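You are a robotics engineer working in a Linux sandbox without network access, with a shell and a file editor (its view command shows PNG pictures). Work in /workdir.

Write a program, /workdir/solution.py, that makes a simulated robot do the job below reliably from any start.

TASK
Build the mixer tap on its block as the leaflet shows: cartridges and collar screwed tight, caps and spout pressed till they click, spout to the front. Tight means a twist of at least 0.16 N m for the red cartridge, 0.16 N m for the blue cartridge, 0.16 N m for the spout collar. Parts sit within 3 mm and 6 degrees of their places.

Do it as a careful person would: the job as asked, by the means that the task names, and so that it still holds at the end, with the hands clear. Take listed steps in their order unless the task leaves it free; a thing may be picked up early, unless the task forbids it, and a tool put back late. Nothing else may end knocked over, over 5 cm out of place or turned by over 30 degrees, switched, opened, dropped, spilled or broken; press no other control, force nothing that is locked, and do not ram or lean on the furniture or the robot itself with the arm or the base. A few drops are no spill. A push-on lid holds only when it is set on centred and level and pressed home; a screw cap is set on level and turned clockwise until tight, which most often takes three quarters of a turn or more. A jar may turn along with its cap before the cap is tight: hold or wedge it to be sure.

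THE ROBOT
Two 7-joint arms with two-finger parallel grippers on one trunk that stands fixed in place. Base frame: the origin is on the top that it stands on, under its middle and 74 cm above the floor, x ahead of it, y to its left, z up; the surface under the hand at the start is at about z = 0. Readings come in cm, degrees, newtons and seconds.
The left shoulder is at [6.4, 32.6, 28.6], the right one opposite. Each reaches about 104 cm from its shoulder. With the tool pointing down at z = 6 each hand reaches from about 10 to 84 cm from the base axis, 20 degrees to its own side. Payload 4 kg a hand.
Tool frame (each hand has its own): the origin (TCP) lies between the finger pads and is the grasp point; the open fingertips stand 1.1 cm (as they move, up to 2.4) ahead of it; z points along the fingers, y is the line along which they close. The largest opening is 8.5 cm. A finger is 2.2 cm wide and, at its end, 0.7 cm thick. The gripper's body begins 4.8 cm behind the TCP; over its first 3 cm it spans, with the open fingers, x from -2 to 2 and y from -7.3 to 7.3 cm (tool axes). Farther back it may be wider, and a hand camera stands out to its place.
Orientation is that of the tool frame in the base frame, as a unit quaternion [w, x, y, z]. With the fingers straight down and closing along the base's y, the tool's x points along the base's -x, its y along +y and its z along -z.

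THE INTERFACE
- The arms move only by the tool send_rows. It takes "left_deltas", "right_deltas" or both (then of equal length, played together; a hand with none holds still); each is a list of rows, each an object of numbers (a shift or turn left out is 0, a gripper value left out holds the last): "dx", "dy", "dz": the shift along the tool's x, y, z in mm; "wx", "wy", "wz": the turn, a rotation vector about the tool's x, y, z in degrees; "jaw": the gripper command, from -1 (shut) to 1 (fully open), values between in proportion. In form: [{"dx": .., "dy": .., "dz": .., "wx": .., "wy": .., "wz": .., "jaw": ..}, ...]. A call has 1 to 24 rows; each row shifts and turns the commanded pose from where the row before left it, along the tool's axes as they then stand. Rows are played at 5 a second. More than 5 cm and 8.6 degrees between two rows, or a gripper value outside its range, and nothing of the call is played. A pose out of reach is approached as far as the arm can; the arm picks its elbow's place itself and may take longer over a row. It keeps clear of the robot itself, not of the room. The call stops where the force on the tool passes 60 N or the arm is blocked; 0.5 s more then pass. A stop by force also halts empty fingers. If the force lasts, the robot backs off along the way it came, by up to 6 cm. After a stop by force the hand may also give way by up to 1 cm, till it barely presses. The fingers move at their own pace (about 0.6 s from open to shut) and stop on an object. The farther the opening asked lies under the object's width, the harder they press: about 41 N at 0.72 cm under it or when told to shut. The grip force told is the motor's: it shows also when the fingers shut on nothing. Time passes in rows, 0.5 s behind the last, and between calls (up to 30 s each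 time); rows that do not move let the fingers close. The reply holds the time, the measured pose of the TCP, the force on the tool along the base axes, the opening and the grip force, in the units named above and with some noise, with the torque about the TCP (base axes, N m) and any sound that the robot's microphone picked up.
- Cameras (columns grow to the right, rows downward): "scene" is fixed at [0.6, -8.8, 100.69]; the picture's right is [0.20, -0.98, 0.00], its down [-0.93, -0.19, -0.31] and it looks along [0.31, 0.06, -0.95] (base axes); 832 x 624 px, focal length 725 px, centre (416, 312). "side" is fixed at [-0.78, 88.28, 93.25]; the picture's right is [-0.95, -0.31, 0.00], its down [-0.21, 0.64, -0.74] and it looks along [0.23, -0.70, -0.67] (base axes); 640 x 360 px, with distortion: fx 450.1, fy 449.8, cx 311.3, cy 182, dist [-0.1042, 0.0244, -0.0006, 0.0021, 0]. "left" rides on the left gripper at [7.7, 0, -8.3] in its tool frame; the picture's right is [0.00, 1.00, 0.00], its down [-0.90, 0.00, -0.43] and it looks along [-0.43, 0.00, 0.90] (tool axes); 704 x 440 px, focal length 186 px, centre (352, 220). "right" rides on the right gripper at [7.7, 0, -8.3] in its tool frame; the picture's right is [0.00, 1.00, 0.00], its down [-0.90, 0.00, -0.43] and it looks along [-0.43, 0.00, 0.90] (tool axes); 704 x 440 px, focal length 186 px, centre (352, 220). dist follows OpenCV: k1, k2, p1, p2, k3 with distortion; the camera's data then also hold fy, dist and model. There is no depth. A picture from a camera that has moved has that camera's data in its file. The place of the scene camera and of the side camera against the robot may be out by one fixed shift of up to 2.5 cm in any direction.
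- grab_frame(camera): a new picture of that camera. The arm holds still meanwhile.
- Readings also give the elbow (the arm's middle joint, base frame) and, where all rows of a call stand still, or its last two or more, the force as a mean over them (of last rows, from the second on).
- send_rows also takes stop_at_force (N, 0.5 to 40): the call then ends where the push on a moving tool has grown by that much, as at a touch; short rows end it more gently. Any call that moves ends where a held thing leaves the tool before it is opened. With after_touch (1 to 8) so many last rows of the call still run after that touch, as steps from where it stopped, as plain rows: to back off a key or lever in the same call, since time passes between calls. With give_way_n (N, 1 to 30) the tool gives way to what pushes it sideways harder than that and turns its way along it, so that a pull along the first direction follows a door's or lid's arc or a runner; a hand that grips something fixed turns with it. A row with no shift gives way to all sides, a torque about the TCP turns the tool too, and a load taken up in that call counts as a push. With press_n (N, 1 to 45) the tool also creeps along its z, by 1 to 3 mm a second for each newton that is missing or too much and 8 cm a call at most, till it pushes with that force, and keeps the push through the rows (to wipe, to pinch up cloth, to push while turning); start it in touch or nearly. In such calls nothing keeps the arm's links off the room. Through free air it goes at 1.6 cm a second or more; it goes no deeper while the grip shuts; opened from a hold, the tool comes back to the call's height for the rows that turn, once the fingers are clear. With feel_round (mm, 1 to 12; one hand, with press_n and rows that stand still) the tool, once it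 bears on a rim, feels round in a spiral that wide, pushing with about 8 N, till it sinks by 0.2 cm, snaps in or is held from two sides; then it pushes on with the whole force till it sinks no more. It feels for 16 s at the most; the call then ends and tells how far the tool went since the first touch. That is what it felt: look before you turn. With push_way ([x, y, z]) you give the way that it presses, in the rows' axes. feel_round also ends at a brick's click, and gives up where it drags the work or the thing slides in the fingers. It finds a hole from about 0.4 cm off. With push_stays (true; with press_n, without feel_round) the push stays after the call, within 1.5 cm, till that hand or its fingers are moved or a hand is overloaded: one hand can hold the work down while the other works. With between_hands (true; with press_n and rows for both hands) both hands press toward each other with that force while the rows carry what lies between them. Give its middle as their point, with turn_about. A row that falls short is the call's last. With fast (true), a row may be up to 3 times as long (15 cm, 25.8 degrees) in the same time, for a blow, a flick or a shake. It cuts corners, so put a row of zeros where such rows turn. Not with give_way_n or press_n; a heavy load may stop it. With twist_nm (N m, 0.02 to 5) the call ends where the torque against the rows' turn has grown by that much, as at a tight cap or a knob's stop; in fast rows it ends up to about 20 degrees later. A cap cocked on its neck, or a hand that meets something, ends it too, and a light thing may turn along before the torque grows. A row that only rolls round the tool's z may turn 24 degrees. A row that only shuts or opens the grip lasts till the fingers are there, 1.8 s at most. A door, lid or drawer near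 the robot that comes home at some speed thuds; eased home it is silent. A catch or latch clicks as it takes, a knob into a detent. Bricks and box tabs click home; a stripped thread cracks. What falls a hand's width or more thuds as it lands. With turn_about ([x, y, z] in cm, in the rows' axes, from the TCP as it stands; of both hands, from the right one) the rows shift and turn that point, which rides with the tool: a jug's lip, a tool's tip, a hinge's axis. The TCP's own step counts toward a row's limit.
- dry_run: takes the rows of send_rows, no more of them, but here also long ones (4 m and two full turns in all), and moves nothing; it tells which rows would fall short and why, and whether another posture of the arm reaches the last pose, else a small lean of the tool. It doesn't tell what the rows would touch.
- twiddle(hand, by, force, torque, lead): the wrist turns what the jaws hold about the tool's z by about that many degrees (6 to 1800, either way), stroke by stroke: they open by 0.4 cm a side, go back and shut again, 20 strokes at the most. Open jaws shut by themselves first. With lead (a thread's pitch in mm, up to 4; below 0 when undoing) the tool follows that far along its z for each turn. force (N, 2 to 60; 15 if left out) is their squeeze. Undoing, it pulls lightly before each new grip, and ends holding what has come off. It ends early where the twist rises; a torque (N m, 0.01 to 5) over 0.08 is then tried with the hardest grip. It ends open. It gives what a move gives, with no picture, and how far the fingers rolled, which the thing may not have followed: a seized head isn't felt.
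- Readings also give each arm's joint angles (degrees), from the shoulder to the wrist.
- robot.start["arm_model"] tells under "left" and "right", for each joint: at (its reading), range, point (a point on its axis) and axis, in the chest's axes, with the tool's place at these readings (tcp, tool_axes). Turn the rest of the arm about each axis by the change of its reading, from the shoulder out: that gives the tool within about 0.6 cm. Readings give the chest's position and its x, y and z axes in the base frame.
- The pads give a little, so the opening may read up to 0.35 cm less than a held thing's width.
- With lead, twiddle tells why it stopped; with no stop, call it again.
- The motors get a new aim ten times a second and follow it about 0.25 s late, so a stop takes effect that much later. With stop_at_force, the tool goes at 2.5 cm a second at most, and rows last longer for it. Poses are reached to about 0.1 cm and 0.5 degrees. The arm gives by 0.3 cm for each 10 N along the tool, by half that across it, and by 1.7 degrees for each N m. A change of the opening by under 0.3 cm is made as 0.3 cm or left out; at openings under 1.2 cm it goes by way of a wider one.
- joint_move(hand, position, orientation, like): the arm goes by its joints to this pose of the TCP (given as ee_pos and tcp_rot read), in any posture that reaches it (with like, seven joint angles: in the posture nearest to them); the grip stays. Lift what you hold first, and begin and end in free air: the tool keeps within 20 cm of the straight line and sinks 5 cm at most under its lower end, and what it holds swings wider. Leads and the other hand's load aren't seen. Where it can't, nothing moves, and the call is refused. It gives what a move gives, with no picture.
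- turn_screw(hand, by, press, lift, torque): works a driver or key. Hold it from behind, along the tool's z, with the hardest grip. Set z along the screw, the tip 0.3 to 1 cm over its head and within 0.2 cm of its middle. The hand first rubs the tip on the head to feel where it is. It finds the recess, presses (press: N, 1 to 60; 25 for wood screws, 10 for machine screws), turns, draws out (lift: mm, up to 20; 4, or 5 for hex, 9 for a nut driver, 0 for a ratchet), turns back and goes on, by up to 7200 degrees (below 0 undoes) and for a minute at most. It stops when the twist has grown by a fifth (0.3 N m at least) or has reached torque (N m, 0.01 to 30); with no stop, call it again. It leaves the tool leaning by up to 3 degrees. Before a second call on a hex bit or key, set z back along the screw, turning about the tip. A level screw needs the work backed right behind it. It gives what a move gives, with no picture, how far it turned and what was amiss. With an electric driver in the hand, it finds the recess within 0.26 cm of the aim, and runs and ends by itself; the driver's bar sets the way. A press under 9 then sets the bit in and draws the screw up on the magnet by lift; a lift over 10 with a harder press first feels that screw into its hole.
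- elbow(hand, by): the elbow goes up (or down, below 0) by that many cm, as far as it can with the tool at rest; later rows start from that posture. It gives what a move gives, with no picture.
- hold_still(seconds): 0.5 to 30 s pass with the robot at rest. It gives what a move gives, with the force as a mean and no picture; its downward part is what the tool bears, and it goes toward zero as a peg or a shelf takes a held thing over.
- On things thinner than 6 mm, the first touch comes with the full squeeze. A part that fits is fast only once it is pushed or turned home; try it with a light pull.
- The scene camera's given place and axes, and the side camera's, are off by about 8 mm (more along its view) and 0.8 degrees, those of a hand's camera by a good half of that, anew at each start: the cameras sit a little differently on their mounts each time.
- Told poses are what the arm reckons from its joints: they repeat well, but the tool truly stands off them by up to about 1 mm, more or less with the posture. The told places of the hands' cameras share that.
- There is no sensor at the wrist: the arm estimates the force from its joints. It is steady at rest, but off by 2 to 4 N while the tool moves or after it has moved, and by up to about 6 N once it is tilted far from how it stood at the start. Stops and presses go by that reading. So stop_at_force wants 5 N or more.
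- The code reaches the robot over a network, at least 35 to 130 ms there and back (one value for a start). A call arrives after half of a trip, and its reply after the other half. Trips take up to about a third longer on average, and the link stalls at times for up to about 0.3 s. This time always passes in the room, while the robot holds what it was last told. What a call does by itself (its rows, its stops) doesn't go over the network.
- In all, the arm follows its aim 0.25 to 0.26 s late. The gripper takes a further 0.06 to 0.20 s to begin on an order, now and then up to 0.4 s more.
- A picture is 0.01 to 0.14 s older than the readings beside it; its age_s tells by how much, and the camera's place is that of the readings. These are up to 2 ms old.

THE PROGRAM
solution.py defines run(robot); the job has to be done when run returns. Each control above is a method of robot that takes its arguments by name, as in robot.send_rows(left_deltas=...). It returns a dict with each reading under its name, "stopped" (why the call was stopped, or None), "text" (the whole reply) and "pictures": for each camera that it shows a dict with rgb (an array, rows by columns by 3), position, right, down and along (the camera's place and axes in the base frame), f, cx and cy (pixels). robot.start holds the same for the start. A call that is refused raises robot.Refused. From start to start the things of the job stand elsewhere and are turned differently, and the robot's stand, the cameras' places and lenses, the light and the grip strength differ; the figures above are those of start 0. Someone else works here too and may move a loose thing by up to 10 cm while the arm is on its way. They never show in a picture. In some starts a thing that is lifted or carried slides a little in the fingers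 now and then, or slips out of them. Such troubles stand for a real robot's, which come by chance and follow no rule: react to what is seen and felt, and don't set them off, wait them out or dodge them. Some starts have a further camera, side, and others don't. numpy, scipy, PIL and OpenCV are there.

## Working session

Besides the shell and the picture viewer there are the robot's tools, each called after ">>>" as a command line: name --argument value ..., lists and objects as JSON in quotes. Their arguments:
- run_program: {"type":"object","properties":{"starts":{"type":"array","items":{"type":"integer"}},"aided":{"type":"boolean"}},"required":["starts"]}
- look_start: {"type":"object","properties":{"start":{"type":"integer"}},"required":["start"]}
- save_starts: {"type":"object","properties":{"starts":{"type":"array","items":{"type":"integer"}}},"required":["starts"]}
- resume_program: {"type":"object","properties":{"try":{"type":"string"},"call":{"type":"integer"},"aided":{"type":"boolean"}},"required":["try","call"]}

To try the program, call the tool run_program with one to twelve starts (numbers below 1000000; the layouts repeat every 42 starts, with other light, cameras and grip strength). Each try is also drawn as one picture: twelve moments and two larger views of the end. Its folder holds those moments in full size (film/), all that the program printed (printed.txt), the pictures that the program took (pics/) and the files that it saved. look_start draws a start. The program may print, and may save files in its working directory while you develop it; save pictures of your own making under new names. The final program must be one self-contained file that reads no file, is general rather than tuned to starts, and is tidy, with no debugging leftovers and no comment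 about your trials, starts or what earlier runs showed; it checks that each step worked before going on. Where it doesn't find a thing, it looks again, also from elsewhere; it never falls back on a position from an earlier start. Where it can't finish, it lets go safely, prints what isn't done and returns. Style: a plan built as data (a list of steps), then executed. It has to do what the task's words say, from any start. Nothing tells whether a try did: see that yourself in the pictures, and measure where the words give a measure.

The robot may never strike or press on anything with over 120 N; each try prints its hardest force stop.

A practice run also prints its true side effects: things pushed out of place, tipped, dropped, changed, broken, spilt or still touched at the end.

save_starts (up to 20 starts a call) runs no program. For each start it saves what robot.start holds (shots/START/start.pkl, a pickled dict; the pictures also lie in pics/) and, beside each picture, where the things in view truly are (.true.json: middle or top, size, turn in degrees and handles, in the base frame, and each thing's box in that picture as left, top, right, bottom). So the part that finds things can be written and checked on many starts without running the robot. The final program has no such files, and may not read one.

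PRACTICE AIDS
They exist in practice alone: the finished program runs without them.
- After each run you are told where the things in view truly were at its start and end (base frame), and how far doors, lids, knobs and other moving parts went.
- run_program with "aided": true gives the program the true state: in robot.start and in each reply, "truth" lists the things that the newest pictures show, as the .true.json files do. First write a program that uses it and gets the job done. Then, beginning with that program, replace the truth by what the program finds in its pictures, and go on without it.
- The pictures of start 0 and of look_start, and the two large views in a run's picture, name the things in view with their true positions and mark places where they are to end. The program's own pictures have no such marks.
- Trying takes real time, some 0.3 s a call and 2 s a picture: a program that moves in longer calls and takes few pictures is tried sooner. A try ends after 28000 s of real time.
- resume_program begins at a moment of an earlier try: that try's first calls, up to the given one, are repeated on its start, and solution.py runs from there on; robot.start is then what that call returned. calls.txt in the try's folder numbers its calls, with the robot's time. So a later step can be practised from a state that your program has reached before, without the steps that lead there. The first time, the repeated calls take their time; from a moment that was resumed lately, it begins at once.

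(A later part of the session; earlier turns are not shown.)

```bash
cd /workdir; cat src/a_geom.py src/b_vision.py | head -c 29000
```

```text
"""Builds the mixer tap on its block, step by step as the leaflet shows.

Lengths are in cm and angles in degrees, in the robot's base frame unless a name says otherwise.
"""
import itertools
from contextlib import suppress
from dataclasses import dataclass, field, replace

import cv2
import numpy as np
from scipy import ndimage
from scipy.optimize import least_squares, linprog
from scipy.spatial.transform import Rotation

cv2.setNumThreads(1)

# ----------------------------------------------------------------------------------------------
# Geometry
# ----------------------------------------------------------------------------------------------

X, Y, UP = np.eye(3)
DOWN = np.diag([-1.0, 1.0, -1.0])


def unit(v):
    v = np.asarray(v, float)
    return v / np.maximum(np.linalg.norm(v, axis=-1, keepdims=True), 1e-9)


def norm(v):
    return np.linalg.norm(v, axis=-1)


def wrap(angle, period=360.0):
    return (angle + period / 2) % period - period / 2


def turn(axis, angle):
    return cv2.Rodrigues(unit(axis) * np.radians(angle))[0]


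def heading(angle):
    return np.array([np.cos(np.radians(angle)), np.sin(np.radians(angle)), 0.0])


def bearing(v):
    return np.degrees(np.arctan2(v[1], v[0]))


def angle_between(a, b):
    return np.degrees(np.arccos(np.clip(unit(a) @ unit(b), -1, 1)))


def swing(a, b):
    """The shortest rotation that takes direction a to direction b."""
    axis = np.cross(unit(a), unit(b))
    if norm(axis) < 1e-9:
        return np.eye(3) if np.dot(a, b) > 0 else turn(np.cross(a, [0.6, 0.48, 0.64]), 180)
    return turn(axis, angle_between(a, b))


def ball_joint(R):
    """The turns about z, y and z that make up a rotation."""
    return bearing(R[:, 2]), np.degrees(np.arccos(min(max(R[2, 2], -1), 1))), bearing([-R[2, 0], R[2, 1]])


def tool_axes(yaw, pitch=0.0):
    """A tool that points down with level jaws; a positive pitch raises the side with the camera."""
    return turn(UP, yaw) @ DOWN @ turn(Y, pitch)


def at_height(p, z):
    return np.array([p[0], p[1], z], float)


@dataclass
class Pose:
    p: np.ndarray
    R: np.ndarray

    def __call__(self, points):
        return np.asarray(points, float) @ self.R.T + self.p

    def __matmul__(self, other):
        return Pose(self(other.p), self.R @ other.R)

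    def inverse(self):
        return Pose(-self.R.T @ self.p, self.R.T)

    def shifted(self, by):
        return Pose(self.p + by, self.R)

    @property
    def axis(self):
        return self.R[:, 2]


class Trouble(Exception):
    """A move or a step did not go as it should."""


class Lost(Trouble):
    """Trying again would not help."""


class NoWay(Trouble):
    """A move was not begun, as no safe way was found for it."""


# ----------------------------------------------------------------------------------------------
# Pictures, and the outlines that shapes make in them
# ----------------------------------------------------------------------------------------------

def sample(image, uv):
    """Interpolated image values at the pixel positions uv[..., 2]; zero outside the image."""
    flat = np.asarray(uv, np.float32).reshape(-1, 2)
    count = len(flat)
    flat = np.pad(flat, ((0, -count % 512 or 512 * (count == 0)), (0, 0))).reshape(-1, 512, 2)
    values = cv2.remap(image, flat, None, cv2.INTER_LINEAR, borderMode=cv2.BORDER_CONSTANT, borderValue=0)
    return values.reshape(-1, *image.shape[2:])[:count].reshape(np.shape(uv)[:-1] + image.shape[2:])


class View:
    """One picture with its camera. A hand camera's view also knows its tool and where the fingers are."""

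    def __init__(self, picture, tool=None, opening=None, mount=None):
        self.rgb = np.asarray(picture["rgb"], np.uint8)[..., :3]
        axes = np.column_stack([picture[k] for k in ("right", "down", "along")]).astype(float)
        self.told = Pose(np.array(picture["position"], float), Rotation.from_matrix(axes).as_matrix())
        self.focal = np.array([picture["f"], picture.get("fy", picture["f"])], float)
        self.centre = np.array([picture["cx"], picture["cy"]], float) - 0.5
        self.dist = picture.get("dist")
        self.tool, self.opening = tool, opening
        self.remount(mount)
        self.free = np.ones(self.rgb.shape[:2], np.uint8)
        self.free[:2] = self.free[-2:] = self.free[:, :2] = self.free[:, -2:] = 0
        if tool is not None:
            for corners in hand_boxes(opening):
                self.hide(tool(corners), 2 if mount else 8)
        self.brightness = np.percentile(self.tone().mean(-1)[self.free > 0], 75)
        self._edges = None

    def remount(self, mount):
        self.pose = self.told @ mount if mount else self.told
        self.eye = self.pose.p

    def hull(self, points):
        """The outline in the picture of the points' convex hull, as far as it lies before the camera."""
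        depth = (points - self.eye) @ self.pose.axis - 1.0
        before, behind = depth > 0, depth <= 0
        share = (depth[before, None] / (depth[before, None] - depth[behind]))[..., None]
        cuts = points[before, None] * (1 - share) + points[behind] * share
        uv = self.project(np.vstack([points[before], cuts.reshape(-1, 3)])) if before.any() else np.full((1, 2), -50)
        return cv2.convexHull(uv.round().astype(np.int32))

    def hide(self, points, margin=1):
        """Marks the convex hull of the points as covering whatever lies behind it."""
        hull = self.hull(points)
        cv2.fillConvexPoly(self.free, hull, 0)
        cv2.polylines(self.free, [hull], True, 0, 2 * margin - 1)

    def discount(self, slab):
        """Wipes out the edges of a slab whose place is known."""
        keep = np.ones_like(self.free)
        for z in (slab.low, slab.high):
            cv2.polylines(keep, [self.hull(replace(slab, low=z, high=z).corners())], True, 0, 2)
        self._edges = self.edges * keep[..., None]

    def project(self, points):
        local = (np.asarray(points, float) - self.eye) @ self.pose.R
        ab = local[..., :2] / np.maximum(local[..., 2:], 1e-2)
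        if self.dist is not None:
            k1, k2, p1, p2, k3 = self.dist
            a, b = np.clip(ab[..., 0], -1.3, 1.3), np.clip(ab[..., 1], -1.3, 1.3)
            r = a * a + b * b
            s = 1 + r * (k1 + r * (k2 + r * k3))
            ab = np.stack([a * s + 2 * p1 * a * b + p2 * (r + 2 * a * a), b * s + 2 * p2 * a * b + p1 * (r + 2 * b * b)], -1)
        return ab * self.focal + self.centre

    def sees(self, points):
        return sample(self.free, self.project(points)) > 0

    def tone(self):
        """Log colour, so that contrast does not depend on the brightness."""
        return np.log(self.rgb.astype(np.float32) + 14)

    def colour(self, points):
        return sample(self.rgb, self.project(points)).astype(float)

    @property
    def edges(self):
        """Per pixel: the edge's doubled direction as cosine and sine, near 1 on the crest of any clear edge,
        and the same scaled by the contrast."""
        if self._edges is None:
            tone = cv2.GaussianBlur(self.tone(), (0, 0), 0.7)
            gx, gy = (cv2.Scharr(tone, cv2.CV_32F, *order, scale=1 / 32) for order in ((1, 0), (0, 1)))
            xx, yy, xy = (cv2.transform(a * b, np.ones((1, 3)) / 3) for a, b in ((gx, gx), (gy, gy), (gx, gy)))
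            power = xx + yy
            floor = 5 * np.median(power[::4, ::4]) + 0.012 ** 2
            crest = cv2.dilate(power, np.ones((3, 3), np.uint8)) + floor
            self._edges = np.dstack([(xx - yy) / crest, 2 * xy / crest, xx - yy, 2 * xy])
        return self._edges


@dataclass
class Tube:
    """A round piece of a shape, along the z axis of its frame. Its rims name the ends that show as edges.
    A mirror's outline shows less than that of a painted piece, and least where it stands upright."""
    radius: float
    low: float
    high: float
    bore: float = 0.0
    rims: str = "low high"
    frame: Pose = field(default_factory=lambda: offset(0))
    shows: float = 1.0
    crown: float = 0.0    # the share by which a rounded top makes it look longer from the side

    def outline(self, eyes, spacing):
        """Points and tangents of the rims and of the two side lines, for each eye."""
        points, tangents = [], []
        for end in self.rims.split():
            for r in filter(None, (self.radius, self.bore)):
                a = np.linspace(0, 2 * np.pi, max(8, int(2 * np.pi * r / spacing)), endpoint=False)
                ring = np.stack([r * np.cos(a), r * np.sin(a), np.full_like(a, getattr(self, end))], -1)
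                points.append(np.broadcast_to(ring, (len(eyes), *ring.shape)))
                tangents.append(np.broadcast_to(np.stack([-np.sin(a), np.cos(a), 0 * a], -1), points[-1].shape))
        local = self.frame.inverse()(eyes)
        spread = np.arccos(np.clip(self.radius / np.maximum(norm(local[:, :2]), 1e-6), 0, 1))
        count = max(1, int((self.high - self.low) / spacing))
        z = self.low + (np.arange(count) + 0.5) / count * (self.high - self.low)
        for side in (-1, 1):
            a = (np.arctan2(local[:, 1], local[:, 0]) + side * spread)[:, None]
            points.append(np.stack(np.broadcast_arrays(self.radius * np.cos(a), self.radius * np.sin(a), z), -1))
            tangents.append(np.broadcast_to(UP, points[-1].shape))
        stretch = 1 + self.crown * (1 - np.abs(unit(local)[:, None, 2:])) * UP
        return self.frame(stretch * np.concatenate(points, 1)), np.concatenate(tangents, 1) @ self.frame.R.T

    def blocks(self, points, eyes, skin=0.02):
        """Whether the sight lines from the points to the eyes pass through the tube."""
        back = self.frame.inverse()
        p = back(points)
        d = back(eyes) - p
        dz = np.where(np.abs(d[..., 2]) < 1e-6, 1e-6, d[..., 2])
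        ta, tb = (self.low + skin - p[..., 2]) / dz, (self.high - skin - p[..., 2]) / dz
        t0, t1 = np.maximum(np.minimum(ta, tb), 0), np.minimum(np.maximum(ta, tb), 1)
        a = d[..., 0] ** 2 + d[..., 1] ** 2 + 1e-9
        b = p[..., 0] * d[..., 0] + p[..., 1] * d[..., 1]
        c = p[..., 0] ** 2 + p[..., 1] ** 2
        nearest, first, last = (c + t * (2 * b + a * t) for t in (np.minimum(np.maximum(-b / a, t0), t1), t0, t1))
        hit = (t1 > t0) & (nearest < (self.radius - skin) ** 2)
        return hit & (np.maximum(first, last) > (self.bore + skin) ** 2) if self.bore else hit

    def corners(self):
        return self.frame([self.radius * heading(a) + z * UP for a in range(0, 360, 30) for z in (self.low, self.high)])

    def distance(self, points):
        p = (points - self.frame.p) @ self.frame.R
        return outside(norm(p[..., :2]) - self.radius, np.maximum(self.low - p[..., 2], p[..., 2] - self.high))


@dataclass
class Slab:
    """A box whose top face gives its outline."""
    half: tuple
    low: float
    high: float
    frame: Pose = field(default_factory=lambda: offset(0))
    shows: float = 1.0

    def outline(self, eyes, spacing):
        points, tangents = [], []
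        for k, side in itertools.product((0, 1), (-1, 1)):
            along = np.arange(0.3 - self.half[k], self.half[k] - 0.29, 3 * spacing)
            line = np.outer(along, np.eye(3)[k]) + side * self.half[1 - k] * np.eye(3)[1 - k]
            facing = side * self.frame.inverse()(eyes)[:, 1 - k] > self.half[1 - k]
            points.append(line + np.where(facing, self.low, self.high)[:, None, None] * UP)
            tangents.append(np.broadcast_to(np.eye(3)[k], points[-1].shape))
        return self.frame(np.concatenate(points, 1)), np.concatenate(tangents, 1) @ self.frame.R.T

    def blocks(self, points, eyes, skin=0.03):
        back = self.frame.inverse()
        p = back(points)
        d = back(eyes) - p
        d = np.where(np.abs(d) < 1e-6, 1e-6, d)
        ta = (np.array([-self.half[0], -self.half[1], self.low]) + skin - p) / d
        tb = (np.array([self.half[0], self.half[1], self.high]) - skin - p) / d
        return (np.minimum(np.maximum(ta, tb).min(-1), 1) > np.maximum(np.minimum(ta, tb).max(-1), 0)) & (self.high > self.low)

    def corners(self):
        return self.frame(list(itertools.product(*((-half, half) for half in self.half), (self.low, self.high))))

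    def distance(self, points):
        x, y, z = np.moveaxis((points - self.frame.p) @ self.frame.R, -1, 0)
        return outside(outside(np.abs(x) - self.half[0], np.abs(y) - self.half[1]), np.maximum(self.low - z, z - self.high))


def outside(a, b):
    """The signed distance from a solid, given those from two of its bounds that meet squarely."""
    return np.hypot(np.maximum(a, 0), np.maximum(b, 0)) + np.minimum(np.maximum(a, b), 0)


def offset(x, y=0.0, z=0.0):
    return Pose(np.array([x, y, z], float), np.eye(3))


def rod(a, b, radius, rims="", shows=1.0):
    way = np.subtract(b, a)
    return Tube(radius, 0.0, norm(way), 0.0, rims, Pose(np.array(a, float), swing(UP, way)), shows)


def placed(pieces, pose):
    return [replace(piece, frame=pose @ piece.frame) for piece in pieces]


def outlines(pieces, view, places, turns, spacing=0.2, screens=()):
    """The outline of a shape for many poses at once: its points in space, the image normals, and which are seen."""
    eyes = np.einsum("hi,hij->hj", view.eye - places, turns)
    points, tangents = zip(*(piece.outline(eyes, spacing) for piece in pieces))
    counts = [each.shape[1] for each in points]
    shows = np.repeat([piece.shows for piece in pieces], counts)
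    upright = turns[:, 2] @ np.repeat([piece.frame.axis for piece in pieces], counts, axis=0).T
    points, tangents = np.concatenate(points, 1), np.concatenate(tangents, 1)
    seen = np.ones(points.shape[:2], bool)
    for piece in pieces:
        seen &= ~piece.blocks(points, eyes[:, None])
    points, tangents = points @ turns.transpose(0, 2, 1) + places[:, None], tangents @ turns.transpose(0, 2, 1)
    for piece in screens:
        seen &= ~piece.blocks(points, view.eye)
    uv = view.project(points)
    step = (view.project(points + 0.01 * tangents) - uv) * 100
    weight = seen * norm(step) * norm(points - view.eye) / view.focal[0]
    return points, uv, unit(step[..., ::-1] * [1, -1]), np.minimum(weight, 1.0) * shows ** (3 ** upright)


def doubled(normals):
    return np.stack([normals[..., 0] ** 2 - normals[..., 1] ** 2, 2 * normals[..., 0] * normals[..., 1]], -1)


def outline(pieces, pose, view, spacing=0.15, screens=()):
    """The seen outline of a shape in one pose."""
    points, uv, normals, weight = (a[0] for a in outlines(pieces, view, pose.p[None], pose.R[None], spacing, screens))
    keep = (weight > 0.05) & (sample(view.free, uv) > 0)
    return points[keep], uv[keep], normals[keep], weight[keep]


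def agreement(pieces, pose, views, screens=(), spacing=0.15):
    """How well the outline lies on edges of the pictures, from about 0 to 1."""
    total = count = 0.0
    for view in views:
        _, uv, normals, weight = outline(pieces, pose, view, spacing, screens)
        total += weight @ (sample(view.edges, uv)[:, :2] * doubled(normals)).sum(-1)
        count += weight.sum()
    return total / (count + 3.0)


def edge_offsets(view, uv, normals, reach):
    """For each outline point: how far along its normal the best edge lies, in pixels, and how clear that is."""
    steps = np.arange(-reach - 0.5, reach + 0.6, 0.5)
    found = sample(view.edges, uv[:, None] + steps[:, None] * normals[:, None])
    clear, power = ((found[..., k:k + 2] * doubled(normals)[:, None]).sum(-1) for k in (0, 2))
    power = np.sqrt(np.maximum(power, 0))
    crest = (power[:, 1:-1] >= power[:, :-2]) & (power[:, 1:-1] > power[:, 2:])
    merit = crest * np.maximum(clear[:, 1:-1], 0) * np.sqrt(power[:, 1:-1]) * np.exp(-(steps[1:-1] / reach) ** 2)
    i, k = np.arange(len(uv)), merit.argmax(1) + 1
    before, at, after = power[i, k - 1], power[i, k], power[i, k + 1]
    shift = 0.25 * (after - before) / np.maximum(2 * at - before - after, 1e-6)
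    return steps[k] + np.clip(shift, -0.25, 0.25), np.where(merit[i, k - 1] > 0, np.clip(clear[i, k], 0, 1), 0)


def motion_rows(view, points, uv, normals, pivot):
    """Pixels moved along the normals for each cm of shift and each radian of turn about the pivot."""
    slope = np.stack([((view.project(points + 0.01 * e) - uv) * normals).sum(-1) * 100 for e in np.eye(3)], -1)
    return np.hstack([slope, np.cross(points - pivot, slope)])


def refine(pieces, pose, views, freedom, screens=(), reaches=(2.5, 2, 1.5, 1.5, 1, 1), spacing=0.15):
    """Moves a shape onto the nearest edges. The freedom tells how far it may plausibly shift (cm) and turn (degrees)
    along the base's axes, or lists such ways as rows."""
    ways = np.array(freedom, float)
    ways = (np.diag(ways) if ways.ndim == 1 else ways) * [1, 1, 1, *[np.pi / 180] * 3]
    gone = np.zeros(len(ways))
    for reach in reaches if views else ():
        rows, offsets, weights = [], [], []
        for view in views:
            points, uv, normals, weight = outline(pieces, pose, view, spacing, screens)
            gap, clear = edge_offsets(view, uv, normals, reach)
            rows.append(motion_rows(view, points, uv, normals, pose.p) @ ways.T)
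            offsets.append(gap)
            weights.append(weight * clear)
        A, b, weight = np.vstack(rows), np.concatenate(offsets), np.concatenate(weights)
        step = np.zeros(len(ways))
        for softness in (reach, 0.5 * reach, 0.4 * reach):
            w = weight / (1 + ((b - A @ step) / softness) ** 2)
            step = np.linalg.solve((A.T * w) @ A + np.eye(len(ways)), (A.T * w) @ b - gone)
        gone += step
        move = step @ ways
        pose = Pose(pose.p + move[:3], cv2.Rodrigues(move[3:])[0] @ pose.R)
    return pose


def scan(pieces, views, places, turns, shifts, screens=(), spacing=0.2):
    """The agreement for every pose (place and turn) moved by every shift."""
    total, count = np.zeros((len(turns), len(shifts))), np.full((len(turns), 1), 3.0)
    for view in views:
        _, uv, normals, weight = outlines(pieces, view, places, turns, spacing, screens)
        weight = weight * (sample(view.free, uv) > 0)
        if not weight.any():
            continue
        middle = places.mean(0)
        moves = view.project(middle + shifts) - view.project(middle)
        pad = np.minimum(np.ceil(np.abs(moves).max(0)), 200).astype(int) + 1
        low = np.floor(uv[weight > 0].min(0)).astype(int)
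        size = np.ceil(uv[weight > 0].max(0)).astype(int) - low + 2
        shift = np.float32([[1, 0, pad[0] - low[0]], [0, 1, pad[1] - low[1]]])
        patch, free = (cv2.warpAffine(image, shift, tuple(size + 2 * pad), flags=cv2.INTER_NEAREST) for image in (view.edges, view.free))
        patch = patch[..., :2] * free[..., None]
        for h in np.flatnonzero(weight.any(1)):
            keep = weight[h] > 0
            cells = np.round(uv[h, keep] - low).astype(int)
            stencil = np.zeros((size[1], size[0], 2), np.float32)
            np.add.at(stencil, (cells[:, 1], cells[:, 0]), doubled(normals[h, keep]) * weight[h, keep, None])
            total[h] += sample(cv2.matchTemplate(patch, stencil, cv2.TM_CCORR), moves + pad)
        count += weight.sum(1, keepdims=True)
    return total / count


def grid(reach, step):
    a = np.arange(-reach, reach + step / 2, step)
    points = np.stack(np.broadcast_arrays(a[:, None], a, 0.0), -1).reshape(-1, 3)
    return points[norm(points) <= reach + 1e-6]


def tip_reach(opening):
    """How far the fingertips stand ahead of the TCP; the fingers swing on links."""
    return np.sqrt(5.75 ** 2 - (opening / 2 - 0.57) ** 2) - 3.3


def hand_boxes(opening):
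    """Corners of convex pieces that cover the fingers and the palm, in the tool's frame."""
    half, tip = opening / 2, tip_reach(opening) - 0.3
    pieces = [list(itertools.product((-2.0, 2.0), (-3.8, 3.8), (-4.8, -8.0))), list(itertools.product((-3.6, 3.6), (-2.0, 2.0), (-6.0, -8.0)))]
    for side in (-1, 1):
        pieces.append(list(itertools.product((-1.1, 1.1), (side * half, side * (half + 0.65)), (tip, tip - 3.5))))
        pieces.append(list(itertools.product((-0.75, 0.75), (side * half, side * (half + 1.4)), (tip - 0.6, tip - 4.5))))
        pieces.append(list(itertools.product((-1.95, 1.95), (side * (half + 0.1), side * (half + 3.2)), (tip - 4.2, tip - 5.5)))
                      + list(itertools.product((-1.95, 1.95), (side * 0.6, side * (half / 2 + 5.2)), (-7.5,))))
    return [np.array(piece) for piece in pieces]
```

```bash
cd /workdir; cat src/c_station.py src/d_parts.py src/d_search.py | head -c 29900
```

```text
# ----------------------------------------------------------------------------------------------
# The station: mats, block, leaflet and wall
# ----------------------------------------------------------------------------------------------

MAT = Slab((14.45, 9.45), 0.0, 1.0)
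PLATE = Slab((16.0, 6.5), 0.0, 1.6)
SOCKETS = {"red": np.array([-9.0, 0, 7.2]), "spout": np.array([0.0, 0, 6.6]), "blue": np.array([9.0, 0, 7.2])}
RINGS = {name: Tube(1.6, 4.0 - rim[2], 0.0, 1.35 if name == "spout" else 1.1, "high") for name, rim in SOCKETS.items()}
BODY = [PLATE, Slab((11.6, 2.6), 1.6, 4.0), *(replace(RINGS[name], frame=offset(*rim)) for name, rim in SOCKETS.items())]
LABELS = [Slab((1.85, 1.08), 1.6, 1.6, offset(x, -4.6)) for x in (-9, 9)]
MARKS = [PLATE, *BODY[2:], *LABELS]
CELL = 0.5
MAP_X, MAP_Y = np.arange(-15, 100, CELL), np.arange(-95, 95, CELL)
MAP = np.stack(np.broadcast_arrays(MAP_X[:, None], MAP_Y, 0.0), -1)


def level(place, yaw):
    return Pose(at_height(place, 0), turn(UP, yaw))


def from_above(view, z):
    """The picture's log colour laid out on the level plane at height z, and where it is known."""
    uv = view.project(MAP + z * UP)
    return sample(cv2.GaussianBlur(view.tone(), (0, 0), 0.8), uv), sample(view.free, uv) > 0


def brightening(views, z, spread):
    """The direction in which the plane gets brighter, as strong as the views agree on a sharp step."""
    total = np.zeros((*MAP.shape[:2], 2), np.float32)
    for view in views:
        tone, known = from_above(view, z)
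        slope = np.dstack(np.gradient(tone.mean(-1))) * cv2.erode(known.astype(np.uint8), np.ones((3, 3)))[..., None]
        size = norm(slope)[..., None]
        slope = slope * size / (size ** 2 + 0.06 ** 2)
        total += cv2.GaussianBlur(slope, (0, 0), spread * (1 if view.tool else 2) / CELL)
    return total


def rectangle_scores(field, half, yaws):
    """For each yaw and map cell: how well a dark rectangle on a brighter ground fits there."""
    reach = int(norm(half) / CELL) + 2
    scores = []
    for yaw in yaws:
        R = turn(UP, yaw)[:2, :2]
        stencil = np.zeros((2 * reach + 1, 2 * reach + 1, 2), np.float32)
        for k, side in itertools.product((0, 1), (-1, 1)):
            along = np.arange(1 - half[k], half[k] - 1, CELL)
            cells = np.round((np.outer(along, R[:, k]) + side * half[1 - k] * R[:, 1 - k]) / CELL).astype(int) + reach
            np.add.at(stencil, (cells[:, 0], cells[:, 1]), side * R[:, 1 - k] / len(along) / 4)
        scores.append(sum(cv2.filter2D(field[..., k], -1, stencil[..., k], borderType=cv2.BORDER_CONSTANT) for k in (0, 1)))
    return np.array(scores)


def find_mats(views):
    """The two mats lie parallel, to the left and right of the block."""
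    yaws = np.arange(-64, 65, 2)
    best = (0, None)
    for yaw, score in zip(yaws, rectangle_scores(brightening(views, MAT.high, 0.7), MAT.half, yaws)):
        cells = np.argwhere(score == cv2.dilate(score, np.ones((15, 15))))
        cells = cells[np.argsort(-score[tuple(cells.T)])[:8]]
        for a, b in itertools.permutations(map(tuple, cells), 2):
            ahead, aside, _ = (MAP[a] - MAP[b]) @ turn(UP, yaw)
            merit = np.sqrt(max(score[a], 0) * max(score[b], 0))
            if abs(ahead) < 12 and 42 < aside < 80 and merit > best[0]:
                best = merit, [level(MAP[a], yaw), level(MAP[b], yaw)]
    return best


def middle_of(mats):
    """The station's frame: between the mats, with x toward the leaflet and the wall."""
    return Pose((mats[0].p + mats[1].p) / 2, turn(UP, np.mean([bearing(mat.R[:, 0]) for mat in mats])))


def leaflet(foot, half):
    """The leaflet's board, which leans back from its foot."""
    return Slab((16.0, half), -6.0, 0.0, foot @ Pose(-0.3 * X, turn(Y, -57)) @ offset(16))


def find_leaflet(views, station):
    """The pose of the leaflet's foot, by the steps in brightness at the board's lower edge and sides."""
    rim = np.array([[0, y, 0] for y in np.arange(-19, 20, 2)] + [[x, y, 0] for x in np.arange(1, 11) for y in (-21, 21)], float)
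    inward = np.where(rim[:, :1] > 0, -np.sign(rim) * Y, X)
    inner, outer = ((rim + side * 0.4 * inward) @ turn(Y, -57).T + 0.3 * UP for side in (1, -1))
    foot = station @ offset(19)
    for xs, ys, yaws in ((np.arange(-4, 4, 0.3), [0], np.arange(-6, 6, 0.6)), ([-0.3, 0, 0.3], np.arange(-8, 8, 0.25), [-0.4, 0, 0.4])):
        options = [foot @ level((x, y), yaw) for x, y, yaw in itertools.product(xs, ys, yaws)]
        a, b = (np.array([pose(points) for pose in options]) for points in (inner, outer))
        steps = sum(np.clip(np.log((view.colour(a).sum(-1) + 40) / (view.colour(b).sum(-1) + 40)), -0.3, 0.3) * (view.sees(a) & view.sees(b)) for view in views)
        foot = options[steps.sum(-1).argmax()]
    return foot


def label_score(block, views):
    """How clearly the red and the blue label show where this pose of the block has them."""
    patch = np.array([[x, y, 0] for x in (-1.2, 0, 1.2) for y in (-0.5, 0.5)])
    total = 0.0
    for view in views:
        for side in (-1, 1):
            points = block(patch + [9 * side, -4.6, PLATE.high])
            r, _, b = np.log(view.colour(points) + 14).T
            total += np.mean(np.clip(side * (b - r), -0.5, 0.5) * view.sees(points))
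    return total


def find_block(views, mats):
    yaws = np.arange(0, 180, 3)
    scores = rectangle_scores(brightening(views, PLATE.high, 0.7), PLATE.half, yaws)
    for mat in mats:
        scores[:, (np.abs(mat.inverse()(MAP)[..., :2]) < np.add(MAT.half, 4)).all(-1)] = -1
    scores[:, norm(MAP - (mats[0].p + mats[1].p) / 2) > 32] = -1
    k, *cell = np.unravel_index(scores.argmax(), scores.shape)
    ways = [level(MAP[tuple(cell)], yaws[k] + half) for half in (0, 180)]
    return scores.max(), max(ways, key=lambda block: label_score(block, views))


def seek_block(views, near, reach, spread):
    """The block's pose near a guess, by its sockets, labels and edges."""
    for shifts, yaws in ((grid(reach, 0.2), np.arange(-spread, spread + 1, 2)), (grid(1, 0.1), (-2, -1, 0, 1, 2))):
        turns = np.array([near.R @ turn(UP, yaw) for yaw in yaws])
        scores = scan(MARKS, views, np.tile(near.p, (len(turns), 1)), turns, shifts, spacing=0.3)
        k, cell = np.unravel_index(scores.argmax(), scores.shape)
        near = Pose(near.p + shifts[cell], turns[k])
    return refine(MARKS, near, views, (1, 1, 0, 0, 0, 3), reaches=(4, 3, 2, 1.5), spacing=0.25)


def sight_socket(view, name, rim, reach):
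    """The pixel at which a socket's middle shows, and how clearly."""
    if not view.sees(rim + 1.7 * np.array([X, Y, -X, -Y])).all():
        return None, 0.0
    shifts = grid(reach, 0.06)
    scores = scan([RINGS[name]], [view], rim[None], np.eye(3)[None], shifts, spacing=0.12)[0]
    ring = refine([RINGS[name]], offset(*rim + shifts[scores.argmax()]), [view], (1, 1, 0.3, 0, 0, 0), spacing=0.1)
    return view.project(ring.p), agreement([RINGS[name]], ring, [view])


def calibrate(views, block):
    """How a hand's camera truly sits on its mount, and where the block stands, from the sockets in several views."""
    def unpack(x):
        return Pose(x[:3], cv2.Rodrigues(np.radians(x[3:6]))[0]), level(x[6:8], x[8])

    def misses(x):
        mount, block = unpack(x)
        for view in views:
            view.remount(mount)
        return np.concatenate([view.project(block(SOCKETS[name])) - uv for view, name, uv in sightings] + [0.5 * x[:6]])

    x = np.array([0, 0, 0, 0, 0, 0, *block.p[:2], bearing(block.R[:, 0])])
    for reach, needed in ((2.8, 4), (1.6, 5), (0.4, 7)):
        found = [(view, name, *sight_socket(view, name, unpack(x)[1](rim), reach)) for view in views for name, rim in SOCKETS.items()]
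        sightings = [(view, name, uv) for view, name, uv, clear in found if clear > 0.25]
        if len(sightings) < needed:
            raise Trouble("the sockets do not show clearly")
        x = least_squares(misses, x, loss="cauchy", f_scale=reach).x
        spread = np.median(np.abs(misses(x)[:-6]))
    if spread > 0.8:
        raise Trouble("the views of the sockets do not agree")
    return unpack(x)


# ----------------------------------------------------------------------------------------------
# The parts. Each shape stands on the origin of its frame.
# ----------------------------------------------------------------------------------------------

ANY = tuple(range(0, 360, 10))
STEM, BEND = 11.0, 5.17     # the length of the spout's stem and the radius of its arch
ARCH = np.array([BEND, 0, STEM])


@dataclass(eq=False)
class Kind:
    name: str
    count: int
    pieces: list
    paint: str            # the colour of its first piece
    height: float
    width: float          # the opening with which the fingers hold it
    band: tuple           # the heights between which they hold it
    reversible: bool = False
    spins: tuple = ANY
    contrast: float = 1.0
    tilts: tuple = (32, 48, 90)     # at which it may lean or lie

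    @property
    def round(self):
        return len(self.spins) > 4

    @property
    def squeeze(self):
        """By how much the opening asked lies under its width."""
        return 0.22 * self.width if "seal" in self.name else 0.8

    @property
    def headroom(self):
        """How far the fingers rise from their hold to be clear of it."""
        return max(3.5, self.height - self.band[0] + 1.8)

    @property
    def lean(self):
        """From how far off upright it falls back onto its foot."""
        return 0 if self.height > 2 else 30 if self.round else 10

    @property
    def radius(self):
        return max(norm(piece.frame(piece.high * UP)[:2]) + piece.radius * abs(piece.frame.axis[2]) for piece in self.pieces)


def spout_pieces(radius=0.92):
    arch = [[BEND - BEND * np.cos(a), 0, STEM + BEND * np.sin(a)] for a in np.linspace(0, np.pi, 11)]
    return [Tube(radius, 3.0, STEM, 0, ""), Tube(radius, 0, 3.0, 0, ""), *(rod(a, b, radius) for a, b in zip(arch, arch[1:])),
            Tube(radius, 9.55, STEM, 0, "", offset(2 * BEND)), Tube(1.08, 8.0, 9.55, 0, "low high", offset(2 * BEND))]


def handle_pieces():
    ways = [heading(a) for a in range(0, 360, 90)]
    return [Tube(1.1, 0, 1.8, 0.4), *(rod(1.1 * way + 0.9 * UP, 2.25 * way + 0.9 * UP, 0.32, "", 0.6) for way in ways),
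            *(rod(2.25 * way + 0.9 * UP, 2.72 * way + 0.9 * UP, 0.49, "low high", 0.4) for way in ways)]


FILTER = [Tube(0.94, 0.89, 1.18), Tube(0.94, 0.02, 0.31), Tube(0.85, 0.31, 0.89, 0, "")]
CARTRIDGE = [Tube(1.23, 2.33, 2.86), Tube(0.93, 0, 0.95), Tube(1.51, 0.95, 2.33), Tube(0.36, 2.86, 5.87)]
SHROUD = [Tube(1.8, 5.15, 5.42, 0, "high"), Tube(0.46, 5.58, 5.6, 0, "high"), Tube(2.03, 0.3, 5.15, 0, "", shows=0.45),
          Tube(2.2, 0, 0.3, 1.8, "low", shows=0.55)]
CAP = [Tube(1.025, 0, 1.0, crown=0.25), Tube(0.43, 0, 0.01, 0, "low")]
COLLAR = [Tube(2.1, 1.4, 1.9, 1.0, "high"), Tube(2.1, 0, 1.4, 1.65, "low", shows=0.5)]
KINDS = {kind.name: kind for kind in (
    Kind("inlet filter", 2, FILTER, "light", 1.2, 1.9, (0.5, 1.2), True, contrast=0.88),
    Kind("valve seal", 2, [Tube(0.94, 0, 0.99, 0.38)], "black", 1.0, 1.9, (0.39, 1.0), True),
    Kind("red cartridge", 1, CARTRIDGE, "red", 5.9, 3.05, (1.1, 2.3), tilts=(14, 90, 107)),
    Kind("blue cartridge", 1, CARTRIDGE, "blue", 5.9, 3.05, (1.1, 2.3), tilts=(14, 90, 107)),
    Kind("chrome shroud", 2, SHROUD, "grey", 5.6, 4.1, (2.6, 5.1), contrast=0.75, tilts=(14, 90)),
    Kind("cross handle", 2, handle_pieces(), "grey", 1.8, 3.35, (0.25, 1.4), True, (45, 135, 225, 315), 0.72, (14, 27)),
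    Kind("red index cap", 1, CAP, "red", 1.3, 2.1, (0.3, 1.1)),
    Kind("blue index cap", 1, CAP, "blue", 1.3, 2.1, (0.3, 1.1)),
    Kind("spout seal", 1, [Tube(1.2, 0, 0.99, 0.54)], "orange", 1.0, 2.4, (0.39, 1.0), True),
    Kind("spout bush", 1, [Tube(1.21, 0, 1.59, 0.9)], "light", 1.6, 2.4, (0.7, 1.6), True),
    Kind("spout collar", 1, COLLAR, "grey", 1.9, 4.1, (0.8, 1.9)),
)}
SPOUT = KINDS["spout"] = Kind("spout", 1, spout_pieces(), "grey", 17.1, 1.85, (10.7, 13.0), False, (0,))
FALLEN_SPOUT = replace(SPOUT, band=(8.4, 10.2), spins=(90, 270))
FOOT = Tube(0.9, 0, 0.5, 0, "low")
HOLDER, HOLDER_PLACE = Tube(1.35, 0.0, 3.0, 0.95), (11.5, -6.0, MAT.high)
CUPS = [Tube(1.4, 0.0, 0.9, 1.02, frame=offset(-3.5, y, MAT.high)) for y in (-5.5, 5.5)]


@dataclass(eq=False)
class Part:
    kind: Kind
    pose: Pose
    merit: float = 0.0
    held: bool = False
    fitted: bool = False

    @property
    def pieces(self):
        return placed(self.kind.pieces, self.pose)

    @property
    def middle(self):
        return self.pose(self.kind.height / 2 * UP)

    @property
    def tilt(self):
        return angle_between(self.pose.axis, UP)


# ----------------------------------------------------------------------------------------------
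# Finding the parts
# ----------------------------------------------------------------------------------------------

HUES = {"red": 0.0, "orange": -42.0, "blue": 128.0}
FAIR, SURE = 0.7, 1.2       # merits of a match


def paint_match(view, points, paint):
    """From -1 to 1: how well the picture's colour at the points suits a paint."""
    r, g, b = np.moveaxis(np.log(view.colour(points) + 14), -1, 0)
    strength, light = np.hypot(r - g, b - g), (r + g + b) / 3 - view.brightness
    if paint in HUES:
        miss = np.abs(wrap(np.degrees(np.arctan2(b - g, r - g)) - HUES[paint]))
        return np.clip(np.minimum(strength / 0.15 - 2, (24 - miss) / 8), -1, 1)
    match = np.minimum((0.36 - strength) / 0.1, {"black": -(light + 0.75) / 0.2, "light": (light + 1.0) / 0.3, "grey": (light + 1.4) / 0.3}[paint])
    return np.clip(match, -1, 1)


def paint_score(kind, pose, views, screens=()):
    """How well the part's first piece shows the kind's paint: at its end, or on its side if that is coloured and faces the view."""
    tube, matches = kind.pieces[0], []
    ring = (max(tube.bore, 0.45 * tube.radius) + tube.radius) / 2 * np.array([heading(a) for a in range(0, 360, 30)])
    for view in views:
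        eye = pose.inverse()(view.eye)
        points = pose(ring + np.clip(eye[2], tube.low + 0.12, tube.high - 0.12) * UP)
        if kind.paint in HUES and abs(unit(eye)[2]) < 0.45:
            points = pose([at_height(tube.radius * heading(bearing(eye) + a), 0.4 * tube.low + 0.6 * tube.high) for a in range(-50, 51, 10)])
        seen = view.sees(points)
        for piece in [*placed(kind.pieces[1:], pose), *screens]:
            seen &= ~piece.blocks(points, view.eye)
        matches += list(paint_match(view, points[seen], kind.paint))
    return (np.sum(matches) + (kind.paint == "grey")) / (len(matches) + 2)


def mesh_bonus(pose, views, shifts):
    """For each shift of a filter, a factor that rises above 1 where its mesh clearly shows darker than the rims beside it."""
    total, count = 0.0, 2.0
    for view in views:
        eye = unit(pose.inverse()(view.eye))
        ways = np.array([heading(bearing(eye) + a) for a in range(-60, 61, 15)])
        points = pose(0.93 * ways[:, None] + np.outer((0.16, 0.6, 1.04), UP))
        moves, weight = view.project(pose.p + shifts) - view.project(pose.p), ways @ eye * view.sees(points).all(1)
        low, mesh, high = np.log(sample(view.rgb, view.project(points) + moves[:, None, None])[..., 1] + 14.0).T
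        total += weight @ np.clip((np.minimum(low, high) - mesh) / 0.15, -1, 1)
        count += weight.sum()
    return np.maximum(total / count + 0.6, 1)


def hole_bonus(pose, views):
    """A factor above 1 where the hole in a cap's underside shows dark, and below 1 where it should but does not."""
    total, count = 0.0, 0.3
    for view in views:
        facing = max(-unit(pose.inverse()(view.eye))[2] - 0.15, 0) * view.sees(pose.p)
        hole, ring = (np.log(view.colour(pose([r * heading(a) for a in range(0, 360, 45)])) + 14).mean() for r in (0.2, 0.72))
        total, count = total + facing * np.clip((ring - hole) / 0.2 - 1, -1, 1), count + facing
    return 1 + 0.4 * total / count


def merit_of(kind, pose, views, screens=()):
    """How strongly the pictures speak for a part in this pose: by how much of its outline shows, and by its colour."""
    found = length = 0.0
    for view in views:
        _, uv, normals, weight = outline(kind.pieces, pose, view, 0.15, screens)
        found += 0.15 * weight @ (sample(view.edges, uv)[:, :2] * doubled(normals)).sum(-1)
        length += 0.15 * weight.sum()
    paint = np.clip(0.6 + 0.8 * paint_score(kind, pose, views, screens), 0, 1.3 if kind.paint in HUES else 1)
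    if kind.pieces is FILTER:
        paint *= mesh_bonus(pose, views, grid(0, 1)).item()
    if kind.pieces is CAP:
        paint *= hole_bonus(pose, views)
    return paint / kind.contrast * found / (length + 4) ** 0.6 / (len(views) + 0.5) ** 0.4


def ways_to_rest(kind):
    """Turns in which a part may stand, lean on an edge, lie, or stand on its head."""
    step = 15 if kind.pieces is FILTER or kind.pieces is CAP else 30 if kind.height < 2 else 12 if kind.round else 45
    turns = [np.eye(3)] + [turn(heading(a), tilt) for tilt in kind.tilts for a in range(0, 180 if tilt == 90 and kind.reversible else 360, step)]
    turns += [] if kind.reversible else [turn(X, 180)]
    return np.array([R @ turn(UP, spin) for R in turns for spin in ((0,) if kind.round else range(0, 90, 13))])


def underside(kind, R):
    """How far under its middle a part's lowest point lies, when it is turned so."""
    pieces = placed(kind.pieces, Pose(-R @ (kind.height / 2 * UP), R))
    rims = [min(piece.radius, kind.width / 2) * norm(piece.frame.axis[:2]) - piece.frame(z * UP)[2]
            for piece in pieces for z in (piece.low, piece.high)]
    return max(kind.height / 2 * abs(R[2, 2]), *rims)


def near(solids, place, reach):
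    return [solid for solid in solids if solid.distance(place) < reach]


def best_views(views, place, count=5):
    """The nearest views that show a place."""
    around = place + np.array([X, -X, Y, -Y, UP, -UP])
    return sorted((view for view in views if view.sees(around).all() and norm(view.eye - place) < 42), key=lambda view: norm(view.eye - place))[:count]


def settle(kind, pose, views, screens, floors):
    """Refines a part's pose, and sets it square on one of the floors if it nearly stands or lies there."""
    centred = placed(kind.pieces, offset(0, 0, -kind.height / 2))
    pose = refine(centred, pose @ offset(0, 0, kind.height / 2), views, (0.5, 0.5, 0.3, 8, 8, 8), screens, (3, 2.2, 1.6, 1.2), 0.25)
    if kind.reversible and pose.axis[2] < 0:
        pose = Pose(pose.p, pose.R @ turn(X, 180))
    leans = pose.p[2] - underside(kind, pose.R) > floors[0] - 0.3 and angle_between(pose.axis, UP) > 9
    options = [(pose, 0.95 if len(floors) > 1 else 0.8)] if leans else []
    for axis in (UP, -UP, unit(at_height(pose.axis, 0))):
        if angle_between(pose.axis, axis) < 14:
            R = swing(pose.axis, axis) @ pose.R
            rest = Pose(at_height(pose.p, min(np.add(floors, underside(kind, R)), key=lambda z: abs(z - pose.p[2]))), R)
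            options.append((refine(centred, rest, views, (0.5, 0.5, 0, 0, 0, 8), screens, (2, 1.4, 1), 0.2), 1.0))
    poses = [(pose @ offset(0, 0, -kind.height / 2), trust * (0.85 if pose.axis[2] < -0.5 else 1)) for pose, trust in options]
    return [Part(kind, pose, trust * merit_of(kind, pose, views, screens)) for pose, trust in poses]


def match_kind(kind, middles, turns, reach, views, screens, floors):
    """The likeliest poses of this kind of part, near these places of its middle and turns."""
    def rated(places, turns, shifts):
        bonus = [mesh_bonus(Pose(p, R), views, shifts) ** 2 for p, R in zip(places, turns)] if kind.pieces is FILTER else 1
        return scan(kind.pieces, views, places, turns, shifts, screens, 0.25) * bonus

    places = np.array([at_height(middle, floors[0] + underside(kind, R)) - kind.height / 2 * R[:, 2] for middle, R in zip(middles, turns)])
    shifts, nudges = np.vstack([grid(reach, 0.15) + (z - floors[0]) * UP for z in {*floors, np.mean(floors)}]), grid(0.6, 0.1)
    scores, found = rated(places, turns, shifts), []
    order = np.argsort(-scores.max(1))
    _, best_by_tilt = np.unique(turns[order, 2, 2].round(), return_index=True)
    for k in {*order[:1 + len(turns) // 18], *order[best_by_tilt]}:
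        if scores[k].max() > max(0.1, 0.7 * scores.max()):
            place = places[k] + shifts[scores[k].argmax()]
            place += nudges[rated(place[None], turns[k][None], nudges).argmax()]
            found += settle(kind, Pose(place, turns[k]), views, screens, floors)
    return found


def match_blot(kind, blot, upright, views, screens, floors):
    """The likeliest poses of this kind of part at a blot. A long part that lies makes its blots at its ends."""
    if np.mean([(paint_match(view, blot + 1.7 * UP + grid(2.0, 0.3), kind.paint) > 0.3).sum() > 4 for view in views]) < 0.4:
        return []
    guesses = [(blot + along * R[:, 2], R) for R in ways_to_rest(kind) if R[2, 2] > 0.99 or not upright
               for along in ((-2.2, 2.2) if kind.height * norm(R[:2, 2]) > 5 else (0,))]
    return match_kind(kind, *map(np.array, zip(*guesses)), 0.8 + 0.8 * kind.radius, views, screens, floors)


def unexplained(views, known, region):
    """Places in the region at which all views show curved edges that belong to nothing known, the strongest first."""
    totals, counts = np.zeros((2, 2, *MAP.shape[:2]), np.float32)
    for view in views:
        free = view.free.copy()
        for piece in known:
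            cv2.fillConvexPoly(free, view.hull(piece.corners()), 0)
        free = cv2.erode(free, np.ones((7, 7), np.uint8))
        power = norm(view.edges[..., 2:]) + 1e-9
        edges = view.edges[..., 2:] * (np.clip(np.sqrt(power) / 0.07 - 0.3, 0, 1) * free / power)[..., None]
        spread = 0.55 * view.focal[0] / view.eye[2]
        strength = np.maximum(cv2.GaussianBlur(norm(edges), (0, 0), spread) - norm(cv2.GaussianBlur(edges, (0, 0), spread)), 0)
        for k, z in enumerate((1.6, 5.5)):
            uv = view.project(MAP + z * UP)
            weight = sample(free, uv) / norm(MAP + z * UP - view.eye) ** 3
            totals[k] += weight * np.log(cv2.GaussianBlur(sample(strength, uv), (0, 0), 0.6 / CELL) + 0.003)
            counts[k] += weight
    field = (np.exp(totals / (counts + 1e-12)) * (counts > 36.0 ** -3)).max(0) * region(MAP)
    cells = np.argwhere((field == cv2.dilate(field, np.ones((7, 7), np.uint8))) & (field > 0.06))
    blots = [MAP[tuple(cell)] for cell in sorted(cells, key=lambda cell: -field[tuple(cell)])]
    return [blot for blot in blots if not near(known, blot + 1.7 * UP, 0.5)]


def overlap(a, b):
    return any(gaps(load_balls(one.pieces) * [1, 1, 1, 0.4], other.pieces).min() < 0 for one, other in ((a, b), (b, a)))


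def find_parts(views, wanted, missing, earlier, known, region, floors_at):
    """The wanted kinds of parts, as far as the views show them. Those that clearly stand upright are found first.
    A fair match is enough for the kinds that are not known to lie elsewhere. Earlier finds get the benefit of the doubt."""
    chosen, found, tried = [], [], []
    for upright, kinds, least in ((True, wanted, SURE), (False, missing, SURE), (False, missing, FAIR)):
        def lacks(kind):
            return kinds.count(kind) > sum(part.kind is kind for part in chosen)

        solids = known + [piece for part in chosen for piece in part.pieces]
        sought = [kind for kind in dict.fromkeys(kinds) if lacks(kind)]
        for blot in unexplained(views, solids, region)[:6 + 3 * len(sought)] if sought else ():
            close = best_views(views, blot + 2 * UP)
            if close and not any(norm(blot - other) < 1 for other in tried):
                tried += [] if upright else [blot]
                for kind in sought:
                    found += match_blot(kind, blot, upright, close, near(solids, blot, 12), floors_at(blot))
        for part in sorted(found + earlier * (not upright), key=lambda part: -part.merit * (1.15 if part in earlier else 1)):
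            if part.merit > least and lacks(part.kind) and not any(overlap(part, other) for other in chosen):
                chosen.append(part)
    return chosen
```

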